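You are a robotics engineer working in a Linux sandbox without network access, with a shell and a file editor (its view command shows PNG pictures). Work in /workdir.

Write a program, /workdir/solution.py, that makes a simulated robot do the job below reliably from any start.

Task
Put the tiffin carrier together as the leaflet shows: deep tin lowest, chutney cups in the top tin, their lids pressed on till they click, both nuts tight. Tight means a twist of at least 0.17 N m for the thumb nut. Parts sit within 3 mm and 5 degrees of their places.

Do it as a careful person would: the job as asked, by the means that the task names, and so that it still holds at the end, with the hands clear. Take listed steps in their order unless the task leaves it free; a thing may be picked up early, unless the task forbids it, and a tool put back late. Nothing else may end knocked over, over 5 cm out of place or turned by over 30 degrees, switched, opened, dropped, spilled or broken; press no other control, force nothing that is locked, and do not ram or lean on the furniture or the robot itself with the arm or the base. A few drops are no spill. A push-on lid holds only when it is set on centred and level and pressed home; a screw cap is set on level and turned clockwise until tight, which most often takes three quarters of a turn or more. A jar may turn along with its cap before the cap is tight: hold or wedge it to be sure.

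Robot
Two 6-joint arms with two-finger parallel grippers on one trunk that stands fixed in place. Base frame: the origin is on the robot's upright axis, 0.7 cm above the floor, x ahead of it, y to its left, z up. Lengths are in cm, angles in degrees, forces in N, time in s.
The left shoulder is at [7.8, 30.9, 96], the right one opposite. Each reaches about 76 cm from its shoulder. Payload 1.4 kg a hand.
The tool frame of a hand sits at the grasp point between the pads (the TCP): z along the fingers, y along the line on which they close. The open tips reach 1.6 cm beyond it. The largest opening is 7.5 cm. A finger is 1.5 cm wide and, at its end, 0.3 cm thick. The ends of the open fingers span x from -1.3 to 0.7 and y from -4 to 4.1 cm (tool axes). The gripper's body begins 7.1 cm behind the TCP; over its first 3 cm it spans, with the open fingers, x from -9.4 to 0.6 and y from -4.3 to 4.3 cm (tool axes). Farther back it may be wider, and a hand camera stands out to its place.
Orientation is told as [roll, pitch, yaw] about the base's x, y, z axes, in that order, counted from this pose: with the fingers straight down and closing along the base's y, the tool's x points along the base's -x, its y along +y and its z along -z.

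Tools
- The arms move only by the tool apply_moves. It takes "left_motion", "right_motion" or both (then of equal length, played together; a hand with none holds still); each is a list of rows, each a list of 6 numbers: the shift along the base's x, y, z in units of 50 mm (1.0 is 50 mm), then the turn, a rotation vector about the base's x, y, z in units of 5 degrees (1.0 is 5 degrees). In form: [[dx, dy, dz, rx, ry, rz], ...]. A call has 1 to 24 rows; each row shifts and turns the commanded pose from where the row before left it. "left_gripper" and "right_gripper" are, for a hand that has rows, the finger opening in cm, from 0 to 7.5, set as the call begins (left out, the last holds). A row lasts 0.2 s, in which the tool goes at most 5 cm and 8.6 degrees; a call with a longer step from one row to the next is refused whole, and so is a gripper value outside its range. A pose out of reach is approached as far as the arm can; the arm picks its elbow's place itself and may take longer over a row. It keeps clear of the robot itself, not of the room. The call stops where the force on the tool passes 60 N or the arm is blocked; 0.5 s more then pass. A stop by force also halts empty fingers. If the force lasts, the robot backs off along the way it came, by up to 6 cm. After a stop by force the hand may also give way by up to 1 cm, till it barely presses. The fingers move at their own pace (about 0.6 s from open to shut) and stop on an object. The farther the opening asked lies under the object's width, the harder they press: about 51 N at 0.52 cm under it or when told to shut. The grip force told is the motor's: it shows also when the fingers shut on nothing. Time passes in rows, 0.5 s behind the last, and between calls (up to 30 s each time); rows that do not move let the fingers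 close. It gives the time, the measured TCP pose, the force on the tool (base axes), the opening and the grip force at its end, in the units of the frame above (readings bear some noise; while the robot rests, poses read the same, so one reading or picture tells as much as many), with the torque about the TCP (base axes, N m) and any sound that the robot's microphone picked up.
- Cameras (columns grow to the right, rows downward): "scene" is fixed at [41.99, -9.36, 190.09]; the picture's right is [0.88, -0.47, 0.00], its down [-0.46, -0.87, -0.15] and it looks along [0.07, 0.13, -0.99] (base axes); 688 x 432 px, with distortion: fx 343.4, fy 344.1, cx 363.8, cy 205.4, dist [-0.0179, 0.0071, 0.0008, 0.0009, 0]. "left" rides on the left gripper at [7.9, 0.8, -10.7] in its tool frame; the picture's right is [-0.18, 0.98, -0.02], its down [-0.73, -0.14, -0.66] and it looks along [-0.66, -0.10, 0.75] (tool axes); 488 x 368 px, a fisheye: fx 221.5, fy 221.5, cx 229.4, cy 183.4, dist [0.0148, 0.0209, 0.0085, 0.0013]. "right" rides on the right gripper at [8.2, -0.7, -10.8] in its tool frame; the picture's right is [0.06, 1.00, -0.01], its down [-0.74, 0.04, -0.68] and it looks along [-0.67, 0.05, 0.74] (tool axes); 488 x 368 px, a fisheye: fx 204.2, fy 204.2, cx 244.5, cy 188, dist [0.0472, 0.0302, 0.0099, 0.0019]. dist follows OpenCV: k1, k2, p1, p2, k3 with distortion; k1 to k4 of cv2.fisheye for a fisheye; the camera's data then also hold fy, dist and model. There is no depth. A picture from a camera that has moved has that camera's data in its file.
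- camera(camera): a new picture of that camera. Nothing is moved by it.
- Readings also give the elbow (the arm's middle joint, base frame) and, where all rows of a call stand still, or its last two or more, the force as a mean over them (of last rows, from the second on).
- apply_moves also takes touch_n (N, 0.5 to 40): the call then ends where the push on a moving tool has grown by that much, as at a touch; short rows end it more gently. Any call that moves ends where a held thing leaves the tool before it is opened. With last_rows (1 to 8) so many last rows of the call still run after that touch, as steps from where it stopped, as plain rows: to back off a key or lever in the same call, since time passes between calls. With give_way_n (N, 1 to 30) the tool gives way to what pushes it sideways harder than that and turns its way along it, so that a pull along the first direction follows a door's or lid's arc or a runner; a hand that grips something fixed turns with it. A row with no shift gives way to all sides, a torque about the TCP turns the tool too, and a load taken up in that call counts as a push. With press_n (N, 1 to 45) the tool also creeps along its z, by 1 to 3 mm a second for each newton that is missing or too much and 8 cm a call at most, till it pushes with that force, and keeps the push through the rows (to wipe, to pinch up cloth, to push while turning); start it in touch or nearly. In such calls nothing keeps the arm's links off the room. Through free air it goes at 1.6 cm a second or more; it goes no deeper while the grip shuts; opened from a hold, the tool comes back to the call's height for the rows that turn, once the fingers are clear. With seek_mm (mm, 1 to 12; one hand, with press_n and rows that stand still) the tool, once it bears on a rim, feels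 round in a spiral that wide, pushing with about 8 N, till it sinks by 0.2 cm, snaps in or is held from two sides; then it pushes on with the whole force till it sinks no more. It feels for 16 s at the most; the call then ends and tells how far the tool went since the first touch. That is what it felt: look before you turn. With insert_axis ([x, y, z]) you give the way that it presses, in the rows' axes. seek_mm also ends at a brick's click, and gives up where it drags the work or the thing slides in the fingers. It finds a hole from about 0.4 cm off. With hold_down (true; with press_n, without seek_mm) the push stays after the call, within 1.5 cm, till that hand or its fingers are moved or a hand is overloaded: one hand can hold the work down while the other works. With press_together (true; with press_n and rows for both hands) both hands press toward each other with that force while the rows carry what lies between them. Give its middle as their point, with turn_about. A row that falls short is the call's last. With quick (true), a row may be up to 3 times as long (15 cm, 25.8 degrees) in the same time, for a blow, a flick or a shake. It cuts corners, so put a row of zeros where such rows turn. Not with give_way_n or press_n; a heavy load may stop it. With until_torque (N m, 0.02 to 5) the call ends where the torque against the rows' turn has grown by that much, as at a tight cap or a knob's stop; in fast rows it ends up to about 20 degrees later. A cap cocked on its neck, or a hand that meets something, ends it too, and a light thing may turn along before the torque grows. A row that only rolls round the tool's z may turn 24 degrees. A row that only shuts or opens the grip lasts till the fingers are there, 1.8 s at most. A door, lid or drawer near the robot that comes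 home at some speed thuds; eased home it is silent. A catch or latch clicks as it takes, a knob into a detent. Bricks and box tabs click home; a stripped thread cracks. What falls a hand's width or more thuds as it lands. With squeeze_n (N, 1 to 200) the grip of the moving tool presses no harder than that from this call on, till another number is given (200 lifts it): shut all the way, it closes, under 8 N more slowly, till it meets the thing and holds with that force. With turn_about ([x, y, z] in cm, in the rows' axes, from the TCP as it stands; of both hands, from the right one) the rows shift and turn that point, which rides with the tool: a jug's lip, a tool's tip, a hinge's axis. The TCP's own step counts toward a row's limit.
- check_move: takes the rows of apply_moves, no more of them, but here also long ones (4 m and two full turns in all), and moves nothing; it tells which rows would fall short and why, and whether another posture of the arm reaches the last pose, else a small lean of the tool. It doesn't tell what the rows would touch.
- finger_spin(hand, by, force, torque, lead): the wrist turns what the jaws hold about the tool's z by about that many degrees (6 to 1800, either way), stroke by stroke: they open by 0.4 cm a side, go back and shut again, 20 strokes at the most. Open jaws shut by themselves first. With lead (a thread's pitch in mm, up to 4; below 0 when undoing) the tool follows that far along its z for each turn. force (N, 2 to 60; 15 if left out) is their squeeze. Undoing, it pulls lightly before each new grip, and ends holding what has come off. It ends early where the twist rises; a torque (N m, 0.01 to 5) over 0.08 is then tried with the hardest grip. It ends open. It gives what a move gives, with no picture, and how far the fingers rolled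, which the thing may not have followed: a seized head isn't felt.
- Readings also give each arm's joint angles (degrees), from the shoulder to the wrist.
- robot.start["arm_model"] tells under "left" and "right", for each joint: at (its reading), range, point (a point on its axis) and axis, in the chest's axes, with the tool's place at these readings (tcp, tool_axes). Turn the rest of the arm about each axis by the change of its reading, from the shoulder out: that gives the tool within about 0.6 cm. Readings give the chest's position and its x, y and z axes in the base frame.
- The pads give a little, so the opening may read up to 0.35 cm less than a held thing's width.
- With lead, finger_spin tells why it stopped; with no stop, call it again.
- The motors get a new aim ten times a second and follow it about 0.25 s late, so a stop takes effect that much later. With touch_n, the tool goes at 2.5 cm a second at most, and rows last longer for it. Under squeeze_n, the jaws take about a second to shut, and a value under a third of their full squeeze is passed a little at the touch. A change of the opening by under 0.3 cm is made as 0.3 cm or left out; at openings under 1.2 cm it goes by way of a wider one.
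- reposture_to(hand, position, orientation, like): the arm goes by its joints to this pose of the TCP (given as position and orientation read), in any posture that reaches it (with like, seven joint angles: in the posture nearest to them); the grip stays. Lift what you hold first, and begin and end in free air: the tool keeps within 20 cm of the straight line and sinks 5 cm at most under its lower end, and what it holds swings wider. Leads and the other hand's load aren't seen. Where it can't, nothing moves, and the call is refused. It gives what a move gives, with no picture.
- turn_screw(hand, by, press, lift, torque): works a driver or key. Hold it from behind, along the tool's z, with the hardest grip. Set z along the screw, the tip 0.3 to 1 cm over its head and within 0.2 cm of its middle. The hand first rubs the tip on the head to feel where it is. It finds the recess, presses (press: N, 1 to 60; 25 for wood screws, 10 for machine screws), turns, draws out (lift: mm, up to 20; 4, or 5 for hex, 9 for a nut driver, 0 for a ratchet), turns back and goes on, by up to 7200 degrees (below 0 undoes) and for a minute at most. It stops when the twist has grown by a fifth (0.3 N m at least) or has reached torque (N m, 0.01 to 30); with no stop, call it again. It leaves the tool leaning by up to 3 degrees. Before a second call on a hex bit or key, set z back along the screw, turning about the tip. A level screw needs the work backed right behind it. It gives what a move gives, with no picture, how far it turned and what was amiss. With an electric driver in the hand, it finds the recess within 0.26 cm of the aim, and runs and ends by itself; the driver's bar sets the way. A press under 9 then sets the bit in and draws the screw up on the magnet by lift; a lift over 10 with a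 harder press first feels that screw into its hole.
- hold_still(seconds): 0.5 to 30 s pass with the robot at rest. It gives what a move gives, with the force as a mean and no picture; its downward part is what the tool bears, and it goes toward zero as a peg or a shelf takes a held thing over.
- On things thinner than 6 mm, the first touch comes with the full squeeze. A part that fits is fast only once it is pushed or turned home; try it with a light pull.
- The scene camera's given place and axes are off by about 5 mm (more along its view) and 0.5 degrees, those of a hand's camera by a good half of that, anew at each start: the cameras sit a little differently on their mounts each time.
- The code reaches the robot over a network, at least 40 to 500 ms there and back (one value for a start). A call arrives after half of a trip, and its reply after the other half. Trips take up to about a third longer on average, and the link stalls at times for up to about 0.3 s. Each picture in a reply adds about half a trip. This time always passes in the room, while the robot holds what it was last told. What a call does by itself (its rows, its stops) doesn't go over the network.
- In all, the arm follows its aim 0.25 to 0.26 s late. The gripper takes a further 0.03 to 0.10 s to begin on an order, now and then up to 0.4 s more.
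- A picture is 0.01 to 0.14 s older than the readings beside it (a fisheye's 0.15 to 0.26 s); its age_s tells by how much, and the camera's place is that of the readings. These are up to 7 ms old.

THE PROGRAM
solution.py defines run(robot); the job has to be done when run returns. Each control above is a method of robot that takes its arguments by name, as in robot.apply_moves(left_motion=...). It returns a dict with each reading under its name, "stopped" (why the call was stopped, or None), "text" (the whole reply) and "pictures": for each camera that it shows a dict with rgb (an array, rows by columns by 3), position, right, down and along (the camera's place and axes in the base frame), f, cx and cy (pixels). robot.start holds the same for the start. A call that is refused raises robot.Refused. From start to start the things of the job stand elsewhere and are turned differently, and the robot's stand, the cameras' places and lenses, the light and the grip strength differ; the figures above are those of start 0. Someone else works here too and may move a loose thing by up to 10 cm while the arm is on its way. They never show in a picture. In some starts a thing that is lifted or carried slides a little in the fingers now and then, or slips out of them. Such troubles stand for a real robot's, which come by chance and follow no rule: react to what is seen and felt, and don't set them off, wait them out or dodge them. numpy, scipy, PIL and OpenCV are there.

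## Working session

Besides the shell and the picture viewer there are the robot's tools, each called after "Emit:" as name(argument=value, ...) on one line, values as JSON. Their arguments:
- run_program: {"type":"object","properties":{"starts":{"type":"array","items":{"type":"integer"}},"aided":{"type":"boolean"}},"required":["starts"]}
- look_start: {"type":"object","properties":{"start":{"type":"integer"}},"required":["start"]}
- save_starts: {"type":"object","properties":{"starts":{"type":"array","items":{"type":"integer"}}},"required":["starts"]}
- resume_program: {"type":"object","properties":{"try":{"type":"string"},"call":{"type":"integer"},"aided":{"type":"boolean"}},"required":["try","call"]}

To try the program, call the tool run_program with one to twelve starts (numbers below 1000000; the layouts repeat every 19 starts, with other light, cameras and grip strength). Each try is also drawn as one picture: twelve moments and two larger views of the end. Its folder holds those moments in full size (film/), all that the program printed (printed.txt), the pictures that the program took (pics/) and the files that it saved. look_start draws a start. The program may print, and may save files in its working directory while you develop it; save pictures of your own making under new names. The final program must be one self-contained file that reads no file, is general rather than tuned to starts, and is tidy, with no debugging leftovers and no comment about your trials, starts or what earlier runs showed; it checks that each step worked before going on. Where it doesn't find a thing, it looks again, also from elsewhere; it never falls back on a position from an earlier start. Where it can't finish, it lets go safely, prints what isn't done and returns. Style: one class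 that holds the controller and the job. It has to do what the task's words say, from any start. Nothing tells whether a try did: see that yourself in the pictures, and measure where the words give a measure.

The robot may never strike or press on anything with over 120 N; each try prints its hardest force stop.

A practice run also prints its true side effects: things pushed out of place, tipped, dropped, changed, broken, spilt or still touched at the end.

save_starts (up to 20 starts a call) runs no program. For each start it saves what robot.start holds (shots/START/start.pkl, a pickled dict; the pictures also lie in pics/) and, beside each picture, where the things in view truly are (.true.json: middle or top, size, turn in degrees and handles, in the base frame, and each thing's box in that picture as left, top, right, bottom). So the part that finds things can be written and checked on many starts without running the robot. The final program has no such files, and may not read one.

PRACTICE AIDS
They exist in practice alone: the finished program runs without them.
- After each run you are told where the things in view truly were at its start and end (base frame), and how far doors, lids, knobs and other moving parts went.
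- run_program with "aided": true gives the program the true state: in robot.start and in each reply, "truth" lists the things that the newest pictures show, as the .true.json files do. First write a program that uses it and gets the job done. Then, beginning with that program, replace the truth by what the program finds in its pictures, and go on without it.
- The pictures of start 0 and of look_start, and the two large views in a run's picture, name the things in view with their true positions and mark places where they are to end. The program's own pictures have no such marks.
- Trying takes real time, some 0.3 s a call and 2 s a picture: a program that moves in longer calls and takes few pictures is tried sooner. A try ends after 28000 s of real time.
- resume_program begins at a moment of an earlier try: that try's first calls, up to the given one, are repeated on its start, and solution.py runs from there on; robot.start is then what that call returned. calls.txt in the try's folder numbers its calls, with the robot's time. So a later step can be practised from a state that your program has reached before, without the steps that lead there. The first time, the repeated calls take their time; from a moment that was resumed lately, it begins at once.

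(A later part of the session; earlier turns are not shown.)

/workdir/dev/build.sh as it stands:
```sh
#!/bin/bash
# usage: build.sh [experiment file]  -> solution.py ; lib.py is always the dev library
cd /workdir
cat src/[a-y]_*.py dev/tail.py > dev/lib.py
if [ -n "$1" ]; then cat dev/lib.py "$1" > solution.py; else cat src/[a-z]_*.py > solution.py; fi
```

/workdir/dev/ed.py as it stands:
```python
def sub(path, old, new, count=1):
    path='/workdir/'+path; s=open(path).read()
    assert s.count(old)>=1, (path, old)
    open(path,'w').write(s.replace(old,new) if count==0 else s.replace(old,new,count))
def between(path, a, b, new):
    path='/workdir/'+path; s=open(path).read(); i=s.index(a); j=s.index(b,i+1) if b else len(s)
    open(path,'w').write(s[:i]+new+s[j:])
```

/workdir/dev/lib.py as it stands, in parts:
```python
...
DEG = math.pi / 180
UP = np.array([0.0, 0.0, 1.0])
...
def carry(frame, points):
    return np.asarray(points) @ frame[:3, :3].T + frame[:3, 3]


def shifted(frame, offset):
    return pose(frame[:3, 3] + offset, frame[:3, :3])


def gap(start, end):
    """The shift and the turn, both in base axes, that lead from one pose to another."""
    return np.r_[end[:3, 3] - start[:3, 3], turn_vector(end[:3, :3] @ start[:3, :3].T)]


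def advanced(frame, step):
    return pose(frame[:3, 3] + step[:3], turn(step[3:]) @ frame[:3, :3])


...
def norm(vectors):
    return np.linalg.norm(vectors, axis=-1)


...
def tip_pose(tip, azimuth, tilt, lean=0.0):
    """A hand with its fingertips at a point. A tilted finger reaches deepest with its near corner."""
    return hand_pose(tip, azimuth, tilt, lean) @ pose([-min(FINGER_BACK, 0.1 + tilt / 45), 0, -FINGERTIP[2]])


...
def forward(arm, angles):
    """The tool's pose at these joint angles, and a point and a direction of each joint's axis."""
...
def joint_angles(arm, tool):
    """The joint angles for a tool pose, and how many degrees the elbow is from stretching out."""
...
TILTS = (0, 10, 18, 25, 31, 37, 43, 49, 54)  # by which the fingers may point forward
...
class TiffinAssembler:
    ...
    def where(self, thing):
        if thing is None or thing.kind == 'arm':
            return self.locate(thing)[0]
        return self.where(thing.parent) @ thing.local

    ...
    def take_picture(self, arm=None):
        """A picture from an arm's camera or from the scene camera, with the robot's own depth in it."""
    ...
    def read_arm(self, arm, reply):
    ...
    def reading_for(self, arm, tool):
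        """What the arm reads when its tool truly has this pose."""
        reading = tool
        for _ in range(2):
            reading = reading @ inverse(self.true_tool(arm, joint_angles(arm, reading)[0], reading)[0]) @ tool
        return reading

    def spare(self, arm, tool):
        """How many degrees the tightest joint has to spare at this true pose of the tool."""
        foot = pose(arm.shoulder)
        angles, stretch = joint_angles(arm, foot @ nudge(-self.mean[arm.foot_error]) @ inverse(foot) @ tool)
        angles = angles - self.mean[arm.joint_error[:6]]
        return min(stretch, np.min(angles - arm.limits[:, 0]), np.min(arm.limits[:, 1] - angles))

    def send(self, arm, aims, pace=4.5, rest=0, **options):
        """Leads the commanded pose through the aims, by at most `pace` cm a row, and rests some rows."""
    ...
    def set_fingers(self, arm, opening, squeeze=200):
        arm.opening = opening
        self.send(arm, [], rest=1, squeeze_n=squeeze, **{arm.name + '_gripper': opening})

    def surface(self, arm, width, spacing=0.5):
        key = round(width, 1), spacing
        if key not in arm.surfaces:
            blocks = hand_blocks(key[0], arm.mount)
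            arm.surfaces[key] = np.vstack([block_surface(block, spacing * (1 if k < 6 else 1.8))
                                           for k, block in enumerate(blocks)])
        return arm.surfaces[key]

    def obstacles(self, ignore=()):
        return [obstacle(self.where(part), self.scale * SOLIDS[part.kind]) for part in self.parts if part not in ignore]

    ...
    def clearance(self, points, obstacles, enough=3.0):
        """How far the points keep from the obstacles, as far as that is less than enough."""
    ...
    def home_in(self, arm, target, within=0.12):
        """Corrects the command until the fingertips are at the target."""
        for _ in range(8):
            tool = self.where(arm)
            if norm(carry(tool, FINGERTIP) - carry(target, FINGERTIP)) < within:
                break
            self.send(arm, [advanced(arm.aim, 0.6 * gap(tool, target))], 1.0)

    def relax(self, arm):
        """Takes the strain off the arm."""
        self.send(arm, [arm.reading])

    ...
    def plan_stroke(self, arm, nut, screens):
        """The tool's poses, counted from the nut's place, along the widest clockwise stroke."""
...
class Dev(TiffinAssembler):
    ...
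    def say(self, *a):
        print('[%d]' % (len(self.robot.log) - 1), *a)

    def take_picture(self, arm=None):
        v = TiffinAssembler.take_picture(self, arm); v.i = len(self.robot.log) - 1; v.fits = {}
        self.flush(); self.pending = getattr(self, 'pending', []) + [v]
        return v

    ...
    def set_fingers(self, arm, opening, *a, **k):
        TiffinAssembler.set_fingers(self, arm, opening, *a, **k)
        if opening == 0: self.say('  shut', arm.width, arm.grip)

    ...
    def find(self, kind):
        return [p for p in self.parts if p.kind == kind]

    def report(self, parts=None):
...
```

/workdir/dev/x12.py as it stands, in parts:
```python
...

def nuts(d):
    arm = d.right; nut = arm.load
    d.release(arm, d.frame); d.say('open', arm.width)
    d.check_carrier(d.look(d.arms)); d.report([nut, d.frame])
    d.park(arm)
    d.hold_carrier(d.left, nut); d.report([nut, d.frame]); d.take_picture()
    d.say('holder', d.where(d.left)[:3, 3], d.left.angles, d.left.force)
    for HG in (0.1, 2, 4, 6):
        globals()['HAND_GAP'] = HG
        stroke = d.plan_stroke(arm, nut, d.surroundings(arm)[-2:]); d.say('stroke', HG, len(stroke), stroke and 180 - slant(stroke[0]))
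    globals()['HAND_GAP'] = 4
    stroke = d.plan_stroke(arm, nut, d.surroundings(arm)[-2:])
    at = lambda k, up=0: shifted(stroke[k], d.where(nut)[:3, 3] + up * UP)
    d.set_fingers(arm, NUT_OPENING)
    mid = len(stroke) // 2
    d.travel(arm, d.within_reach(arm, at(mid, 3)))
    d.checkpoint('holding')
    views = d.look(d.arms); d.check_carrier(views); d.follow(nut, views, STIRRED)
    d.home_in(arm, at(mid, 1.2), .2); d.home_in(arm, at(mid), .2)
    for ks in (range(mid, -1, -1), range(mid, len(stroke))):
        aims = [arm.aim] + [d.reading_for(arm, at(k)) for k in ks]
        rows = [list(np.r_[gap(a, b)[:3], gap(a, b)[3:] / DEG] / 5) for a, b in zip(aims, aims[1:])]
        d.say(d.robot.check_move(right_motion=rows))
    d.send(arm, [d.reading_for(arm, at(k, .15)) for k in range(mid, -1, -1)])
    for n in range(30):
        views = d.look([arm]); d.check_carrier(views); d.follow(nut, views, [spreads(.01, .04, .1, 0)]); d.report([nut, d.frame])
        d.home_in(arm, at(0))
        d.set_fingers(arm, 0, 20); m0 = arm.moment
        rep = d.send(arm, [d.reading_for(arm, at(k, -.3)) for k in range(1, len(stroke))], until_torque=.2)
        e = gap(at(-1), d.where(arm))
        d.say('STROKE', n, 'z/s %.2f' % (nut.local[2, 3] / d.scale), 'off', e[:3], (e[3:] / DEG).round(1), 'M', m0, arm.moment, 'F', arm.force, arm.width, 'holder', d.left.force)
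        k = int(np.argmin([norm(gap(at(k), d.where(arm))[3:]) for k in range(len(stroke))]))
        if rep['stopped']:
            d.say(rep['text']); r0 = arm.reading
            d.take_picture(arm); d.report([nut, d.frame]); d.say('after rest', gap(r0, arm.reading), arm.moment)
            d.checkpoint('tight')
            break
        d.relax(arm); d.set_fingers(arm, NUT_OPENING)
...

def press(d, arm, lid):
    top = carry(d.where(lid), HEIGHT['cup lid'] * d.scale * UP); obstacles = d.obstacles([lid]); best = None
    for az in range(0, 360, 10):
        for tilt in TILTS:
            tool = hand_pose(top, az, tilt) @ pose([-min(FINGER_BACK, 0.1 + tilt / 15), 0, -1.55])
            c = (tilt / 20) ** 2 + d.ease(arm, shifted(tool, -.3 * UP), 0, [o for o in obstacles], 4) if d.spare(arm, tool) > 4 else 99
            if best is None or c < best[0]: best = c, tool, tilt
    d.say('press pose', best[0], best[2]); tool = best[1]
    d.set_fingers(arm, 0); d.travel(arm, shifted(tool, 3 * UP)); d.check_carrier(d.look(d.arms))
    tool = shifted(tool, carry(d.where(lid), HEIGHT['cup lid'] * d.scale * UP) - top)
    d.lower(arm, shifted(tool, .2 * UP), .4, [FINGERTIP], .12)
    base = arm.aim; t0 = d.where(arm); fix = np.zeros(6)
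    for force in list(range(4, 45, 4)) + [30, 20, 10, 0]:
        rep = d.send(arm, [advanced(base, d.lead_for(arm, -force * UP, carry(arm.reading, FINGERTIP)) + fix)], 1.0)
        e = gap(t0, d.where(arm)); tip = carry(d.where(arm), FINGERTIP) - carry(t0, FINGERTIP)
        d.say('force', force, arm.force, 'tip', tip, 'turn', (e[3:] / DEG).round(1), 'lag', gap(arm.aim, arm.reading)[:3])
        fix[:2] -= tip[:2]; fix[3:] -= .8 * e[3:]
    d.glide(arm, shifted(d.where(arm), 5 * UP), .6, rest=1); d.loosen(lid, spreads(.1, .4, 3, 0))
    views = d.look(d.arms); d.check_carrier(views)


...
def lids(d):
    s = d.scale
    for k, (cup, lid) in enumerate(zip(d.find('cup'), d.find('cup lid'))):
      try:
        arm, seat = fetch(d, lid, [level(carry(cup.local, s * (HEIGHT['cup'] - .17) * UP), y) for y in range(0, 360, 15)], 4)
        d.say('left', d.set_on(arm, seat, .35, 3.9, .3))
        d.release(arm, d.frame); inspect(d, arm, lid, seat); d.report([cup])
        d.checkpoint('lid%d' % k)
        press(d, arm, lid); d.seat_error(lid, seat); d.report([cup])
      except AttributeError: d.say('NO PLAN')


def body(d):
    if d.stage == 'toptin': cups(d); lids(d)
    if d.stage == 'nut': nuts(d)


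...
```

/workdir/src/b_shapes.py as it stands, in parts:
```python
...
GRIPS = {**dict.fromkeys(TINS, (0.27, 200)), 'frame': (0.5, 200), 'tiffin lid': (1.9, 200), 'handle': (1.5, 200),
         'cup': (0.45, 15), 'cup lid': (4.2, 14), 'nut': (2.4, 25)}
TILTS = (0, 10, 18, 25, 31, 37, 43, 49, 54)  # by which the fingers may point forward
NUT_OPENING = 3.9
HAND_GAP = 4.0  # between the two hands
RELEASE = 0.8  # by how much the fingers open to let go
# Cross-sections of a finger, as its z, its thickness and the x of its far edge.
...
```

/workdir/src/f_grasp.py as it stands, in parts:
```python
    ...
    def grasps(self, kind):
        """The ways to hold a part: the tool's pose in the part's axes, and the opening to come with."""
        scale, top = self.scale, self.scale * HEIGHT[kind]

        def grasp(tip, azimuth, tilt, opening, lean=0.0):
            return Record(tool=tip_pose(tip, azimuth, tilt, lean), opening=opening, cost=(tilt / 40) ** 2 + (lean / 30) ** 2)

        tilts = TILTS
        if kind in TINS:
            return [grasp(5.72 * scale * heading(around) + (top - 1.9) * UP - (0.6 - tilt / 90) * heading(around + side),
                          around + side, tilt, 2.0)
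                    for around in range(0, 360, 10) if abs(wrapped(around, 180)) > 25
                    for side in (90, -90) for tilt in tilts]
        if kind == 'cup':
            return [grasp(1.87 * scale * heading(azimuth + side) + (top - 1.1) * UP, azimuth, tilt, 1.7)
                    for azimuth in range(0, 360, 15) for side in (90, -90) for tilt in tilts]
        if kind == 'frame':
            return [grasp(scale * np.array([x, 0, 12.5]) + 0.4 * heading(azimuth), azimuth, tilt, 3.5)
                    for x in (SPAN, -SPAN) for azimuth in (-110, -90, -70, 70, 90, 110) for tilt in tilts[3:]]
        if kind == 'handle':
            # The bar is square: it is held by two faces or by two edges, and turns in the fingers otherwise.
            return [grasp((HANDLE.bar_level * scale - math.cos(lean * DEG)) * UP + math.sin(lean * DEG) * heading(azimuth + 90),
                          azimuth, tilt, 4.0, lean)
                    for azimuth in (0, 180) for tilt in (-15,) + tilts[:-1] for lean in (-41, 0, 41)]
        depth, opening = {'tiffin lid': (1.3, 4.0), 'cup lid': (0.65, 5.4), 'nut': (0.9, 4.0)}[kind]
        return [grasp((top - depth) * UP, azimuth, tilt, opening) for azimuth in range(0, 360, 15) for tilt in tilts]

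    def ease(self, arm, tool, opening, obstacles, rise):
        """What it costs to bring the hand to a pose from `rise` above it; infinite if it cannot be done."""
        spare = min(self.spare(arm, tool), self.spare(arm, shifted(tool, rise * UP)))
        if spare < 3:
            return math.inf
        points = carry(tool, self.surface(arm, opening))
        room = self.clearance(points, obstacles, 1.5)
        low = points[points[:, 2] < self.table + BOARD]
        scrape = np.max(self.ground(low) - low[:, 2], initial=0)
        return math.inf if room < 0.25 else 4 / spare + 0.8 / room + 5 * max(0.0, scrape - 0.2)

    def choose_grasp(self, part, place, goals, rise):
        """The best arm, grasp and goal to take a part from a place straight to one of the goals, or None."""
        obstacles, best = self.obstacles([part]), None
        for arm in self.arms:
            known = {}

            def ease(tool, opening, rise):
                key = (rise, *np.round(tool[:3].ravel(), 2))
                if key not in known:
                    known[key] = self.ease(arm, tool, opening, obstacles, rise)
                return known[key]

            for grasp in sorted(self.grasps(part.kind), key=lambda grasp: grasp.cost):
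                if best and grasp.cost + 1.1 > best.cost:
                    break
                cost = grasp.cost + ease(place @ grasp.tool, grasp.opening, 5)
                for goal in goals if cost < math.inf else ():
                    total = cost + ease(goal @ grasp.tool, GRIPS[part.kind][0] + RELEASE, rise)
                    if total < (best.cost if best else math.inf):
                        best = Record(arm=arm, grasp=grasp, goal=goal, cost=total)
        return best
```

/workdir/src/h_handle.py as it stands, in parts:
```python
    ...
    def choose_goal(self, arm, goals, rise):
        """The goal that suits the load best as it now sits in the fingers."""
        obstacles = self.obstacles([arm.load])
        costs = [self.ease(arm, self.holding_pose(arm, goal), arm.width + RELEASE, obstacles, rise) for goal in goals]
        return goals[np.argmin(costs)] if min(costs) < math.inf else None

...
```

View /workdir/v/a.png

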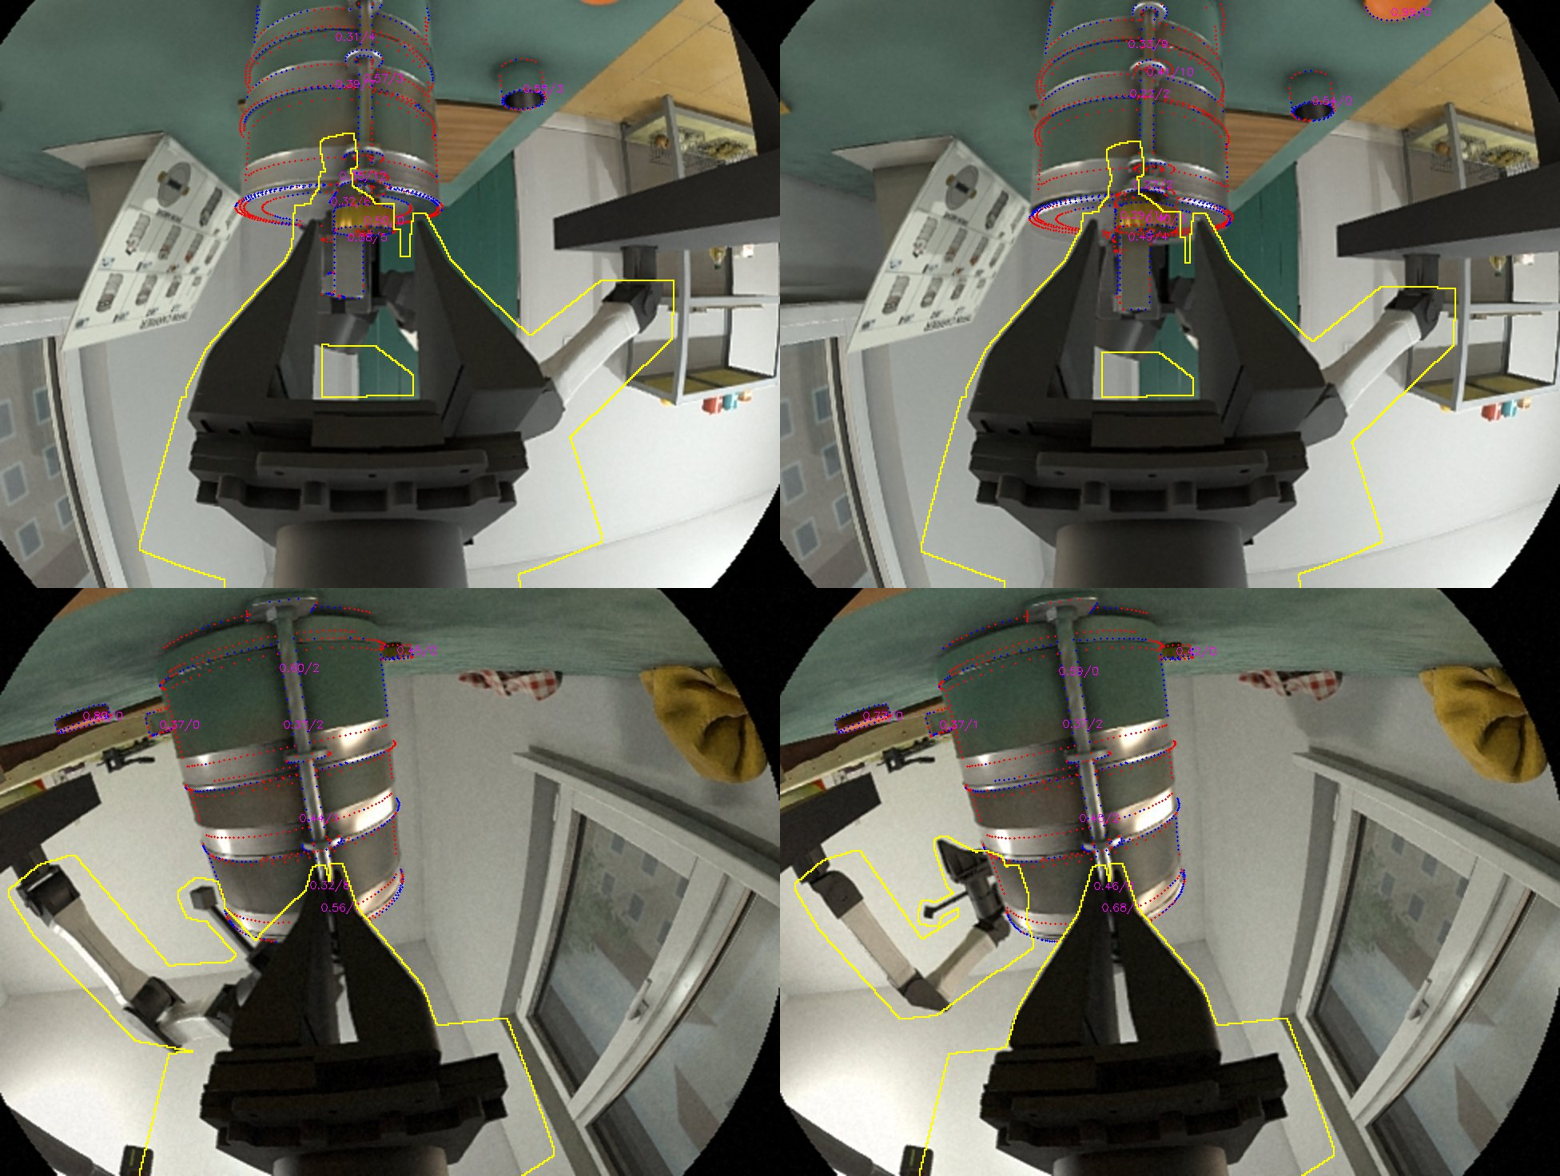

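```bash
cd /workdir/dev; cat > cp.py <<'EOF'
from lib import *
class R: log=[0]; truth=None
def load(f):
    d = Dev.__new__(Dev); vars(d).update(pickle.load(open('/workdir/runs/'+f+'.pkl','rb'))); d.robot=R; return d
EOF
cat > t25.py <<'EOF'
from cp import *
d=load('022_start10/cp_cups'); s=d.scale
for cup,lid in zip(d.find('cup'),d.find('cup lid')):
  obs=d.obstacles([lid])
  for arm in d.arms:
    for tilt in TILTS[3:]+(60,):
        out=[]
        for az in range(-90,91,15):
            tool=tip_pose(carry(cup.local,s*(3.1+.05)*UP),0,0); tool=tip_pose(carry(d.where(cup),s*3.15*UP),az,tilt)
            sp=min(d.spare(arm,tool),d.spare(arm,shifted(tool,4*UP)))
            if sp>0: out.append('%d:%.0f/%.2f'%(az,sp,d.clearance(carry(tool,d.surface(arm,4.8)),obs)))
        print(d.where(cup)[:2,3],arm.name,tilt,*out)
EOF
python3 t25.py
```

```text
[53.29 -0.06] left 25
[53.29 -0.06] left 31 -45:8/0.00 -30:10/0.17 -15:6/0.49
[53.29 -0.06] left 37 -75:5/0.00 -60:21/0.00 -45:27/0.00 -30:29/0.07 -15:26/0.37 0:18/0.15
[53.29 -0.06] left 43 -75:21/0.00 -60:34/0.00 -45:41/0.00 -30:42/0.00 -15:39/0.24 0:32/0.05 15:16/0.00
[53.29 -0.06] left 49 -90:7/0.00 -75:33/0.00 -60:45/0.00 -45:52/0.00 -30:53/0.00 -15:50/0.10 0:43/0.00 15:28/0.00
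[53.29 -0.06] left 54 -90:17/0.00 -75:41/0.00 -60:53/0.00 -45:59/0.00 -30:61/0.00 -15:58/0.00 0:50/0.00 15:36/0.00 30:6/0.00
[53.29 -0.06] left 60 -90:26/0.00 -75:43/0.00 -60:57/0.00 -45:68/0.00 -30:69/0.00 -15:66/0.00 0:55/0.00 15:42/0.00 30:16/0.00
[53.29 -0.06] right 25
[53.29 -0.06] right 31 15:10/0.04 30:13/0.00 45:11/0.00 60:3/0.00
[53.29 -0.06] right 37 -15:2/0.37 0:20/0.15 15:28/0.00 30:31/0.00 45:29/0.00 60:23/0.00 75:9/0.00
[53.29 -0.06] right 43 -15:19/0.24 0:33/0.05 15:41/0.00 30:44/0.00 45:42/0.00 60:36/0.00 75:24/0.00
[53.29 -0.06] right 49 -15:30/0.10 0:44/0.00 15:52/0.00 30:55/0.00 45:53/0.00 60:47/0.00 75:35/0.00 90:11/0.00
[53.29 -0.06] right 54 -30:8/0.00 -15:37/0.00 0:52/0.00 15:59/0.00 30:62/0.00 45:61/0.00 60:55/0.00 75:43/0.00 90:20/0.00
[53.29 -0.06] right 60 -30:17/0.00 -15:40/0.00 0:53/0.00 15:67/0.00 30:70/0.00 45:69/0.00 60:58/0.00 75:44/0.00 90:29/0.00
[57.14 -3.45] left 25
[57.14 -3.45] left 31
[57.14 -3.45] left 37
[57.14 -3.45] left 43 -60:1/0.26 -45:14/0.00 -30:16/0.00 -15:11/0.00
[57.14 -3.45] left 49 -60:22/0.34 -45:30/0.01 -30:32/0.00 -15:28/0.00 0:16/0.00
[57.14 -3.45] left 54 -75:15/0.61 -60:33/0.40 -45:41/0.07 -30:42/0.00 -15:39/0.00 0:28/0.00 15:2/0.00
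[57.14 -3.45] left 60 -75:28/0.61 -60:43/0.49 -45:51/0.14 -30:52/0.00 -15:49/0.00 0:39/0.00 15:18/0.00
[57.14 -3.45] right 25
[57.14 -3.45] right 31
[57.14 -3.45] right 37 0:12/0.00 15:20/0.00 30:22/0.00 45:18/0.00 60:7/0.00
[57.14 -3.45] right 43 -15:14/0.00 0:29/0.00 15:35/0.00 30:37/0.00 45:34/0.00 60:25/0.00 75:5/0.00
[57.14 -3.45] right 49 -15:27/0.00 0:41/0.00 15:47/0.00 30:49/0.00 45:45/0.00 60:37/0.00 75:20/0.00
[57.14 -3.45] right 54 -30:9/0.00 -15:36/0.00 0:49/0.00 15:55/0.00 30:57/0.00 45:54/0.00 60:45/0.00 75:29/0.00
[57.14 -3.45] right 60 -30:20/0.00 -15:44/0.00 0:57/0.00 15:64/0.00 30:65/0.00 45:62/0.00 60:53/0.00 75:38/0.00 90:3/0.00
[58.22  1.54] left 25
[58.22  1.54] left 31
[58.22  1.54] left 37 -30:5/0.00 -15:1/0.00
[58.22  1.54] left 43 -60:11/0.00 -45:22/0.00 -30:26/0.00 -15:24/0.00 0:14/0.00
[58.22  1.54] left 49 -75:4/0.00 -60:27/0.00 -45:36/0.00 -30:40/0.00 -15:38/0.00 0:30/0.00 15:12/0.00
[58.22  1.54] left 54 -75:18/0.00 -60:37/0.00 -45:46/0.00 -30:49/0.00 -15:47/0.00 0:39/0.00 15:24/0.00
[58.22  1.54] left 60 -75:29/0.00 -60:46/0.00 -45:55/0.00 -30:58/0.00 -15:56/0.00 0:49/0.00 15:34/0.04
[58.22  1.54] right 25
[58.22  1.54] right 31
[58.22  1.54] right 37
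[58.22  1.54] right 43 15:15/0.00 30:19/0.12 45:16/0.50 60:3/0.24
[58.22  1.54] right 49 0:21/0.00 15:31/0.00 30:34/0.19 45:32/0.58 60:23/0.31
[58.22  1.54] right 54 -15:11/0.00 0:32/0.00 15:41/0.00 30:44/0.26 45:42/0.61 60:34/0.38 75:15/0.04
[58.22  1.54] right 60 -15:24/0.00 0:42/0.00 15:51/0.04 30:54/0.34 45:52/0.61 60:44/0.46 75:28/0.12
```

```bash
cd /workdir/dev; python3 - <<'EOF'
from ed import *
sub('src/f_grasp.py', 'def ease(self, arm, tool, opening, obstacles, rise):', 'def ease(self, arm, tool, opening, obstacles, rise, caution=1.0):')
sub('src/f_grasp.py', 'if spare < 3:', 'if spare < 4 * caution:')
sub('src/f_grasp.py', 'room < 0.25 else', 'room < 0.25 * caution else')
sub('src/f_grasp.py', "'cup lid': (0.65, 5.4)", "'cup lid': (0.58, 5.4)")
sub('src/h_handle.py', 'arm.width + RELEASE, obstacles, rise)', 'arm.width + RELEASE, obstacles, rise, 0.1)')
sub('src/b_shapes.py', 'RELEASE = 0.8', 'RELEASE = 0.7')
sub('src/b_shapes.py', "'cup lid': (4.2, 14)", "'cup lid': (4.1, 14)")
sub('src/f_grasp.py', "GRIPS[part.kind][0] + RELEASE", "self.scale * GRIPS[part.kind][0] + RELEASE")
s=open('x12.py').read()
i=s.index('def nuts(d):'); j=s.index('def press(')
s=s[:i]+'''def nuts(d):
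    arm = d.right; nut = [n for n in d.find('nut') if n.parent][0]
    for n, kw, rep in pickle.load(open('/workdir/runs/021_start10/log.pkl', 'rb'))[31:]:
        if n == 'apply_moves':
            for row in kw.get('right_motion', []): arm.aim = advanced(arm.aim, np.array(row) * [5, 5, 5, 5 * DEG, 5 * DEG, 5 * DEG])
    d.say('lag', gap(arm.aim, arm.reading))
    stroke = d.plan_stroke(arm, nut, [])
    centre = np.array([56.0, -7.6, 89.1 - .65])
    at = lambda k, up=0: shifted(stroke[k], centre + up * UP)
    d.home_in(arm, at(0))
    for n, squeeze in enumerate((20, 20, 20, 20, 30, 200)):
        d.home_in(arm, at(0), .2)
        d.set_fingers(arm, 0, squeeze); m0 = arm.moment
        if n < 3:
            rep = d.send(arm, [d.reading_for(arm, at(k, -.1)) for k in range(1, len(stroke))], until_torque=.15)
            e = gap(at(-1), d.where(arm))
            d.say('STROKE', n, 'off', e[:3], (e[3:] / DEG).round(1), 'M', m0, arm.moment, 'F', arm.force, arm.width, 'holder', d.left.force)
            if rep['stopped']:
                r0 = arm.reading; d.send(arm, [], rest=3); d.say('after rest', gap(r0, arm.reading), arm.moment)
        else:
            for k in range(1, 7):
                d.send(arm, [d.reading_for(arm, at(k, -.1))]); e = gap(at(k), d.where(arm))
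                d.say('step', k, 'off', e[:3], (e[3:] / DEG).round(1), 'M', arm.moment, 'F', arm.force, arm.width, 'holder', d.left.force)
        d.take_picture(arm); d.report([nut, d.frame])
        k = int(np.argmin([norm(gap(at(k), d.where(arm))[3:]) for k in range(len(stroke))]))
        d.relax(arm); d.set_fingers(arm, NUT_OPENING)
        d.send(arm, [d.reading_for(arm, at(k, .15)) for k in range(k, -1, -1)]); d.say('lag', gap(arm.aim, arm.reading) * [1, 1, 1, 57, 57, 57])


'''+s[j:]
s=s.replace("    if d.stage == 'nut': nuts(d)", "    if d.stage == 'cups': lids(d)\n    if d.stage == 'holding': nuts(d)")
s=s.replace("for y in range(0, 360, 15)], 4)", "for y in np.arange(0, 360, 7.5)], 4)")
open('x13.py','w').write(s)
EOF
./build.sh dev/x13.py
```

```text
(no output)
```

Emit:
resume_program(try="022_start10", call=531, aided=true)

```text
start 10: the program ran to its end; ended at 702 s after 189 calls; force stops 0; side effects: tf cover2 is still touched; picture: runs/023_start10/film.png
truly, at the start (base frame, cm): tiffin frame middle [55.7, -0.4, 81.6], turned -103.0 degrees; deep tiffin tin middle [44.7, 32.2, 77.4], turned -3.0 degrees; shallow tiffin tin middle [42.6, 18.3, 76.5], turned 150.0 degrees; top tiffin tin middle [60.2, 18.3, 77.1], turned -45.0 degrees; tiffin lid middle [60.1, 34.5, 75.9], turned 144.0 degrees; tiffin handle middle [62.8, -26.8, 77.1], turned 88.0 degrees; chutney cup middle [44.0, -34.9, 76.2], turned -105.0 degrees; chutney cup middle [41.6, 4.8, 75.4], turned 60.0 degrees; chutney cup middle [37.8, -30.8, 75.4], turned 80.0 degrees; cup lid middle [53.0, -14.8, 75.1], turned -52.0 degrees; cup lid middle [51.0, -26.6, 75.1], turned 67.0 degrees; cup lid middle [41.3, -7.3, 74.3], turned -71.0 degrees; thumb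 nut middle [56.8, -39.1, 74.6], turned 124.0 degrees; thumb nut middle [64.4, -7.7, 74.6], turned 17.0 degrees; cup board middle [53.5, -24.0, 74.3], turned -87.0 degrees; tin board middle [52.8, 25.7, 74.3], turned -90.0 degrees
truly, at the end (base frame, cm): tiffin frame middle [55.9, -0.1, 81.6], turned -87.0 degrees; deep tiffin tin middle [55.9, -0.1, 77.6], turned -87.0 degrees; shallow tiffin tin middle [56.0, 0.0, 81.7], turned 93.0 degrees; top tiffin tin middle [56.0, 0.0, 85.6], turned -87.0 degrees; tiffin lid middle [60.1, 34.5, 75.9], turned 144.0 degrees; tiffin handle middle [62.8, -26.8, 77.1], turned 88.0 degrees; chutney cup middle [53.0, -0.2, 85.3], turned -71.0 degrees; chutney cup middle [57.6, -2.5, 85.3], turned 105.0 degrees; chutney cup middle [57.4, 2.7, 85.3], turned -160.0 degrees; cup lid middle [53.0, -0.2, 86.7], turned -71.0 degrees; cup lid middle [51.0, -26.6, 75.1], turned 67.0 degrees; cup lid middle [57.3, 2.7, 86.8], turned 7.0 degrees; thumb nut middle [56.8, -39.1, 74.6], turned 124.0 degrees; thumb nut middle [64.4, -7.7, 74.6], turned 17.0 degrees; tin board middle [52.8, 25.7, 74.3], turned -90.0 degrees; cup board middle [53.5, -24.0, 74.3], turned -87.0 degrees
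truly, parts that move: brown carton back bottom flap turns from 90 (shut) to 0 (open) degrees: 0 at the start, 0 to 0 on the way, 0 at the end
lead_for(arm, -force * UP, carry(arm.reading, FINGERTIP)) + fix)], 1.0)
  File "solution.py", line 902, in send
    raise Trouble(f'the {arm.name} arm was stopped: {reply["stopped"] or "out of reach"}')
<run_path>.Trouble: the right arm was stopped: stopped in row 4 (right hand): the arm was blocked (hand on something outside); the commanded pose is now the measured one
[189] real 214 s, cpu 10 s
```

```bash
cd /workdir/runs; cut -c1-190 023_start10/out.txt | grep -v "follow frame" | head -130; tail -2 021_start10/calls.txt | cut -c1-200
```

```text
[0] resumed /workdir/runs/022_start10/cp_cups.pkl 0.06162277660168206
[0] plan cup lid right cost 3.5 tilt 37 0.5s
[5]     follow cup lid 0.74/81 moved [ 0.01 -0.02 -0.01] [ 0.1 -0.2  0. ] 
[12]     lower -0.03 of 0.00 in 7 calls miss [-0.   -0.01] lag [-0.02  0.12  0.23]
[14]     follow cup lid 0.75/91 moved [ 0.01 -0.01  0.  ] [0.2 0.1 0. ] 
[19]     lower 0.03 of 0.00 in 5 calls miss [-0.08 -0.09] lag [-0.08 -0.04  0.13]
[24]     lower 0.16 of 0.00 in 5 calls miss [-0.09  0.04] lag [-0.03  0.04  0.15]
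[25]   shut 3.98 15.3
[28]     follow cup lid 0.74/73 moved [0.05 0.07 0.02] [-0.1  0.2  0. ] 
[28] cup lid     true [52.5, -14.9, 78.2] -52.0 1 err [ 0.06 -0.02 -0.08] yaw -0.0 tilt 1.1
[34]     follow cup lid 0.82/71 moved [-0.01  0.01  0.02] [ 0. -0. -0.] 
[39]     lower 0.65 of 0.00 in 5 calls miss [-0.03 -0.2 ] lag [-0.   -0.14 -0.53]
[42]     follow cup lid 0.69/49 0.69/51 0.68/51 moved [ 0.01  0.01 -0.  ] [-0. -0.  0.] 
[55]     lower 0.60 of 0.65 in 13 calls miss [ 0.06 -0.02] lag [ 0.03 -0.09  0.06]
[55] left -0.2521155814206054
[62]     follow cup lid 0.72/43 moved [-0.03  0.    0.01] [ 0.2 -0.2 -0. ] 
[62]   seat error cup lid [ 0.03 -0.34] z/s 12.92
[62] cup lid     true [53.3, -0.1, 86.7] -86.0 0 err [ 0.02 -0.02 -0.06] yaw -0.2 tilt 0.6
[62] frame       true [56.2, -0.7, 81.6] -101.0 0 err [ 0.07  0.02 -0.09] yaw -0.2 tilt 0.0
[62] cup         true [53.3, -0.1, 85.3] -86.0 0 err [ 0.04 -0.03 -0.07] yaw -0.2 tilt 0.4
[63] CHECKPOINT lid0
[63] press pose 3.521884442076316 31
[64]   shut 0.0 40.2
[81]     lower 0.17 of 0.40 in 13 calls miss [0.19 0.11] lag [0.24 0.13 0.89]
[82] force 4 [-0.4  0.5  7.2] tip [-0.01  0.01 -0.19] turn [-0.1  0.4  0.1] lag [1.17 0.69 2.89]
[83] force 8 [-4.9 -2.2  9.8] tip [-0.08  0.04 -0.34] turn [0.1 0.3 0.1] lag [2.06 1.33 4.8 ]
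[84] force 12 [ 1.   0.4 14.9] tip [-0.07  0.01 -0.4 ] turn [ 0.1  0.  -0.1] lag [3.09 2.03 6.74]
[85]  !! None heard: snap
[85] force 16 [-1.3 -0.9 19.5] tip [-0.18 -0.02 -0.59] turn [-0.   0.2  0. ] lag [4.1  2.73 8.47]
[86] force 20 [-6.8 -4.5 21.4] tip [-0.12 -0.16 -0.72] turn [-0.1  0.3 -0.1] lag [ 5.21  3.32 10.11]
[87] force 24 [-3.9 -2.3 27.1] tip [-0.38 -0.15 -1.11] turn [-0.5  1.   0. ] lag [ 6.14  3.97 11.41]
[88] force 28 [-5.8 -3.4 27.9] tip [-0.44 -0.23 -1.61] turn [-0.8  1.5 -0. ] lag [ 6.95  4.52 12.33]
[89] force 32 [-7.7 -5.1 31.6] tip [-0.51 -0.26 -1.72] turn [-0.7  1.1  0.1] lag [ 7.78  5.11 13.56]
[90] force 36 [-4.6 -2.  36.8] tip [-0.43 -0.3  -1.78] turn [-0.6  1.1 -0.1] lag [ 8.89  5.74 14.86]
[91] force 40 [-8.7 -4.7 39.5] tip [-0.52 -0.33 -1.92] turn [-0.8  1.4 -0.1] lag [ 9.89  6.32 15.97]
[92] force 44 [-15.8  -9.5  41.3] tip [-0.57 -0.33 -1.99] turn [-0.7  1.6 -0.2] lag [10.72  6.87 16.98]
[93] force 30 [-5.9 -3.6 26.9] tip [ 1.77  1.01 -1.66] turn [ 2.  -3.3 -0.1] lag [ 7.34  4.75 12.73]
[94] force 20 [-3.  -1.3 20.9] tip [ 1.77  1.1  -1.  ] turn [ 2.7 -4.3 -0. ] lag [ 6.53  4.24 10.74]
[95] force 10 [-0.1 -0.2  7.5] tip [ 1.57  1.   -0.51] turn [ 2.5 -4.6 -0.1] lag [4.77 3.21 6.19]
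[96] force 0 [-1.5 -0.3  1.1] tip [-0.83 -0.65 -0.16] turn [-0.6  0.6  0.4] lag [1.21 0.89 0.74]
[100]   seat error cup lid [ 0.03 -0.47] z/s 12.79
[100] cup lid     true [52.7, -0.5, 86.6] -71.0 0 err [ 0.05  0.02 -0.09] yaw -0.4 tilt 0.7
[100] frame       true [55.8, -0.2, 81.6] -86.0 0 err [-0.1  -0.03 -0.09] yaw -0.4 tilt 0.0
[100] cup         true [52.7, -0.5, 85.3] -71.0 0 err [ 0.03  0.04 -0.07] yaw -0.4 tilt 0.4
[100] plan cup lid None 0.3s
[100] NO PLAN
[100] plan cup lid right cost 3.8 tilt 49 0.5s
[105]     follow cup lid 0.73/87 moved [ 0.    0.   -0.01] [ 0.2 -0.1  0. ] 
[112]     lower -0.04 of 0.00 in 7 calls miss [0.14 0.03] lag [0.07 0.05 0.1 ]
[114]     follow cup lid 0.70/95 0.78/95 moved [ 0. -0.  0.] [0.  0.3 0. ] 
[121]     lower 0.11 of 0.00 in 7 calls miss [0.06 0.08] lag [0.11 0.12 0.17]
[127]     lower -0.01 of 0.00 in 6 calls miss [0.02 0.04] lag [0.07 0.03 0.08]
[128]   shut 4.12 9.9
[131]     follow cup lid 0.73/73 moved [0.07 0.03 0.09] [-0.7 -0.4  0. ] 
[131] cup lid     true [41.1, -7.4, 77.8] -70.0 1 err [0.04 0.01 0.01] yaw -1.0 tilt 0.9
[137]     follow cup lid 0.77/103 moved [-0.04  0.05 -0.05] [-0.3  0.4  0. ] 
[143]     lower 0.00 of 0.00 in 6 calls miss [-0.15  0.11] lag [-0.15  0.12  0.27]
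[146]     follow cup lid 0.78/99 moved [-0.01  0.02 -0.02] [-0.1  0.2  0. ] 
[157]     lower 0.36 of 0.65 in 11 calls miss [0.09 0.39] lag [0.21 0.5  1.22]
[157] left -0.012234502635772082
[164]     follow cup lid 0.76/112 moved [-0.01 -0.02  0.01] [-0.  0.  0.] 
[164]   seat error cup lid [ 0.12 -0.33] z/s 12.93
[164] cup lid     true [57.1, 2.6, 86.7] 6.0 0 err [-0.   -0.07 -0.07] yaw -2.2 tilt 0.5
[164] frame       true [55.8, -0.2, 81.6] -86.0 0 err [-0.03  0.04 -0.1 ] yaw -0.5 tilt 0.1
[164] cup         true [57.1, 2.6, 85.3] -160.0 0 err [ 0.02 -0.17 -0.09] yaw -1.6 tilt 0.3
[165] CHECKPOINT lid2
[165] press pose 5.475598040283172 43
[166]   shut 0.0 37.3
[182]     lower 0.20 of 0.40 in 12 calls miss [0.24 0.14] lag [0.42 0.1  1.01]
[183] force 4 [0.3 0.4 6. ] tip [-0.05  0.01 -0.17] turn [-0.   0.2 -0. ] lag [1.52 0.82 3.63]
[184] force 8 [ 0.1 -0.3  7.3] tip [ 0.39  0.27 -0.37] turn [ 0.6 -0.7  0.2] lag [3.17 1.86 6.08]
[185] force 12 [-3.9 -2.4 10.3] tip [ 0.91  0.53 -0.67] turn [ 0.9 -2.  -0.2] lag [5.51 3.31 8.48]
[186] force 16 [-2.4 -3.  13.7] tip [ 0.88  0.5  -0.83] turn [ 1.5 -2.4  0.1] lag [ 8.09  4.82 11.  ]
[187] force 20 [ 0.4 -0.6 17.7] tip [ 0.69  0.33 -1.21] turn [ 1.2 -1.7  0.2] lag [10.57  6.28 13.05]
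[188] force 24 [-0.5 -2.1 20.9] tip [ 0.56  0.35 -1.52] turn [ 1.4 -1.8  0.1] lag [12.89  7.74 14.67]
[189]  !! stopped in row 4 (right hand): the arm was blocked (hand on something outside); the commanded pose is now the measured one stops so far: 1 | stopped in row 4 (right hand): the arm 
Traceback (most recent call last):
  File "solution.py", line 1501, in main
    try: body(d)
         ~~~~^^^
  File "solution.py", line 1611, in body
    if d.stage == 'cups': lids(d)
                          ~~~~^^^
  File "solution.py", line 1605, in lids
    press(d, arm, lid); d.seat_error(lid, seat); d.report([cup])
    ~~~~~^^^^^^^^^^^^^
  File "solution.py", line 1578, in press
    rep = d.send(arm, [advanced(base, d.lead_for(arm, -force * UP, carry(arm.reading, FINGERTIP)) + fix)], 1.0)
  File "solution.py", line 902, in send
    raise Trouble(f'the {arm.name} arm was stopped: {reply["stopped"] or "out of reach"}')
<run_path>.Trouble: the right arm was stopped: stopped in row 4 (right hand): the arm was blocked (hand on something outside); the commanded pose is now the measured one
[189] real 214 s, cpu 10 s
832 922.0 s apply_moves
833 922.1 s camera
```

```bash
cd /workdir/dev; cat > t26.py <<'EOF'
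from cp import *
d=load('022_start10/cp_cups'); arm=d.right
L=pickle.load(open('/workdir/runs/023_start10/log.pkl','rb')); X=[];Y=[]
for i,(n,kw,rep) in enumerate(L):
    if n!='apply_moves': continue
    for row in kw.get('right_motion', []): arm.aim = advanced(arm.aim, np.array(row) * [5, 5, 5, 5 * DEG, 5 * DEG, 5 * DEG])
    d.read_arm(arm,rep)
    if 80<=i<=96 or 182<=i<=188:
        tool,P,A=forward(arm,arm.angles)
        tau=np.sum((np.cross(tool[:3,3]-P,arm.force)/100+arm.moment)*A,1)
        dq=joint_angles(arm,arm.reading)[0]-joint_angles(arm,arm.aim)[0]
        print(i,tau,dq,arm.angles); X.append(dq*DEG);Y.append(tau)
X=np.array(X);Y=np.array(Y)
for j in range(6): print(j,np.polyfit(X[:,j],Y[:,j],1),np.std(Y[:,j]-np.polyval(np.polyfit(X[:,j],Y[:,j],1),X[:,j])))
print(arm.limits)
EOF
python3 t26.py
```

```text
80 [-0.25 -3.13 -2.52 -1.13  0.07 -0.08] [ 0.12 -0.13 -0.96  0.35  0.19  0.04] [32.4 50.9 55.2 43.2 91.  -0.7]
81 [ 0.06 -2.36 -2.93 -1.95 -0.04  0.  ] [ 0.02 -0.59 -0.61  0.16  0.13 -0.04] [32.3 50.4 56.1 42.5 91.  -0.7]
82 [ 0.36 -3.89 -2.4  -0.59 -0.11  0.04] [-0.03 -1.72 -2.16 -0.36 -0.02 -0.11] [32.3 51.  55.2 43.2 90.9 -0.8]
83 [ 0.45 -4.92 -2.03  0.36 -0.1  -0.01] [-0.02 -3.4  -2.61 -1.66 -0.15 -0.04] [32.3 50.6 56.4 42.2 90.9 -0.6]
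84 [-0.11 -8.14 -5.29 -1.52  0.05 -0.01] [ 0.03 -5.2  -3.03 -3.09 -0.1   0.04] [32.3 50.4 56.9 41.7 91.  -0.7]
85 [ -0.02 -10.39  -6.17  -1.29   0.01  -0.01] [ 0.09 -7.   -3.27 -4.48 -0.09  0.04] [32.4 50.3 57.5 41.3 91.  -0.7]
86 [ -0.16 -10.91  -5.18   0.05   0.09   0.02] [ 0.01 -8.66 -3.74 -5.62 -0.08 -0.01] [32.2 50.4 57.5 41.4 91.  -0.7]
87 [  0.04 -14.24  -7.94  -1.21   0.05   0.03] [ 0.06 -9.92 -4.57 -6.03 -0.04 -0.02] [32.4 50.9 57.2 42.  91.  -0.7]
88 [  0.13 -14.46  -7.59  -0.72   0.02  -0.03] [  0.08 -10.51  -5.86  -5.84  -0.11   0.02] [32.3 51.5 57.1 42.1 91.  -0.7]
89 [ -0.15 -16.28  -8.27  -0.58   0.11   0.01] [  0.15 -11.95  -6.19  -6.33  -0.09  -0.04] [32.4 50.8 58.7 40.8 91.  -0.7]
90 [  0.38 -19.4  -11.04  -1.93  -0.02   0.04] [  0.13 -13.23  -7.12  -6.75   0.01  -0.05] [32.3 50.9 58.8 40.6 91.  -0.7]
91 [  0.37 -20.41 -10.66  -1.     0.02  -0.04] [  0.09 -14.43  -8.03  -6.86   0.05  -0.06] [32.3 51.1 58.6 40.9 91.  -0.7]
92 [  0.2  -20.68  -9.13   0.74   0.1   -0.06] [  0.06 -15.43  -9.02  -6.63  -0.06   0.12] [32.3 51.2 58.6 41.  90.8 -0.6]
93 [ -0.01 -14.57  -7.83  -1.28   0.05   0.06] [ 0.01 -9.98 -5.69 -7.42 -0.2   0.23] [32.3 52.5 57.6 35.  91.2 -0.7]
94 [  0.32 -11.52  -6.7   -1.55  -0.05  -0.02] [-0.01 -7.56 -5.45 -7.77 -0.23  0.36] [32.4 51.  59.4 33.5 91.1 -0.7]
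95 [-0.08 -4.27 -2.73 -0.86  0.03  0.02] [ 0.11 -3.53 -3.08 -8.89 -0.04  0.42] [32.5 49.8 60.5 33.3 91.4 -0.8]
96 [ 0.28 -0.56 -0.09  0.16 -0.06  0.04] [-0.01 -0.09 -0.42 -3.21 -0.39  0.02] [32.3 48.2 60.  41.5 91.  -1.2]
182 [-0.36 -2.51 -2.86 -1.72  0.1  -0.08] [-0.08 -0.76 -0.1  -0.74  0.2  -0.02] [33.  50.4 61.8 24.6 92.  -0.6]
183 [ 0.12 -3.53 -2.39 -0.87 -0.02 -0.  ] [-0.06 -2.46 -1.02 -2.35  0.3   0.03] [33.  50.5 61.8 24.6 92.  -0.6]
184 [-0.21 -4.36 -2.84 -1.03  0.12 -0.03] [-0.12 -3.76 -1.94 -5.48  0.15 -0.04] [32.9 51.1 61.6 23.1 91.7 -0.7]
185 [ 0.06 -5.93 -3.05 -0.69  0.03 -0.01] [ 0.01 -4.56 -3.5  -9.77  0.8  -0.15] [33.1 51.7 62.1 20.8 92.5 -0.7]
186 [-0.74 -8.12 -4.71 -1.5   0.29 -0.12] [ -0.1   -6.26  -4.35 -14.49   0.86  -0.19] [32.9 51.  64.2 18.6 91.9 -0.7]
187 [ -0.46 -10.71  -7.06  -2.69   0.25  -0.08] [ -0.29  -7.89  -5.8  -17.67   0.6   -0.4 ] [32.8 51.3 64.  19.4 91.8 -0.8]
188 [ -0.96 -12.54  -7.98  -2.93   0.34  -0.03] [ -0.35  -9.68  -6.25 -21.56   0.66  -0.45] [32.9 51.1 65.4 18.1 91.8 -0.6]
0 [102.32  -0.02] 0.27001850026110574
1 [74.54 -0.89] 0.8734234175634741
2 [63.18 -1.04] 1.2056442395712474
3 [ 4.52 -0.57] 0.7513202103202288
4 [13.11  0.03] 0.08211200757510274
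5 [ 4.74 -0.01] 0.041500339023068544
[[-148.  173.]
 [ -88.  118.]
 [   2.  175.]
 [ -88.   88.]
 [   2.  178.]
 [-118.  118.]]
```

Emit:
resume_program(try="021_start10", call=832, aided=true)

```text
start 10: the program ran to its end; ended at 1008 s after 69 calls; force stops 0; side effects: tf base is still touched; tf nut0 is still touched; picture: runs/024_start10/film.png
truly, at the start (base frame, cm): tiffin frame middle [55.7, -0.4, 81.6], turned -103.0 degrees; deep tiffin tin middle [44.7, 32.2, 77.4], turned -3.0 degrees; shallow tiffin tin middle [42.6, 18.3, 76.5], turned 150.0 degrees; top tiffin tin middle [60.2, 18.3, 77.1], turned -45.0 degrees; tiffin lid middle [60.1, 34.5, 75.9], turned 144.0 degrees; tiffin handle middle [62.8, -26.8, 77.1], turned 88.0 degrees; chutney cup middle [44.0, -34.9, 76.2], turned -105.0 degrees; chutney cup middle [41.6, 4.8, 75.4], turned 60.0 degrees; chutney cup middle [37.8, -30.8, 75.4], turned 80.0 degrees; cup lid middle [53.0, -14.8, 75.1], turned -52.0 degrees; cup lid middle [51.0, -26.6, 75.1], turned 67.0 degrees; cup lid middle [41.3, -7.3, 74.3], turned -71.0 degrees; thumb nut middle [56.8, -39.1, 74.6], turned 124.0 degrees; thumb nut middle [64.4, -7.7, 74.6], turned 17.0 degrees; cup board middle [53.5, -24.0, 74.3], turned -87.0 degrees; tin board middle [52.8, 25.7, 74.3], turned -90.0 degrees
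truly, at the end (base frame, cm): tiffin frame middle [56.6, -0.2, 81.6], turned -106.0 degrees; deep tiffin tin middle [56.6, -0.2, 77.5], turned -107.0 degrees; shallow tiffin tin middle [56.6, -0.2, 81.7], turned 73.0 degrees; top tiffin tin middle [56.5, -0.2, 85.6], turned -107.0 degrees; tiffin lid middle [56.5, -0.4, 89.4], turned 73.0 degrees; tiffin handle middle [57.9, -1.1, 91.3], turned 61.0 degrees; chutney cup middle [44.0, -34.9, 76.2], turned -105.0 degrees; chutney cup middle [41.6, 4.8, 75.4], turned 60.0 degrees; chutney cup middle [37.8, -30.8, 75.4], turned 80.0 degrees; cup lid middle [53.0, -14.8, 75.1], turned -52.0 degrees; cup lid middle [51.0, -26.6, 75.1], turned 67.0 degrees; cup lid middle [41.3, -7.3, 74.3], turned -71.0 degrees; thumb nut middle [54.7, -6.6, 89.1], turned -82.0 degrees; thumb nut middle [64.4, -7.7, 74.6], turned 17.0 degrees; tin board middle [52.8, 25.7, 74.3], turned -90.0 degrees; cup board middle [53.5, -24.0, 74.3], turned -87.0 degrees
1] 2.27 holder [4.8 1.4 0.5]
[64] step 6 off [-1.72  1.54 -0.04] [1.5 1.8 5.5] M [-0.03 -0.27  0.56] F [0.  1.1 1.9] 2.3 holder [ 4.7 -0.7  0.5]
[66] nut         true [54.0, -5.9, 89.1] -88.0 0 err [ 1.22 -1.39  0.45] yaw -86.5 tilt 0.5
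[66] frame       true [56.4, 0.3, 81.6] -111.0 0 err [-0.01 -1.13 -0.03] yaw 11.5 tilt 0.1
[69] lag [-0.57  0.55  0.14  0.12  1.07  0.59]
[69] real 195 s, cpu 2 s
```

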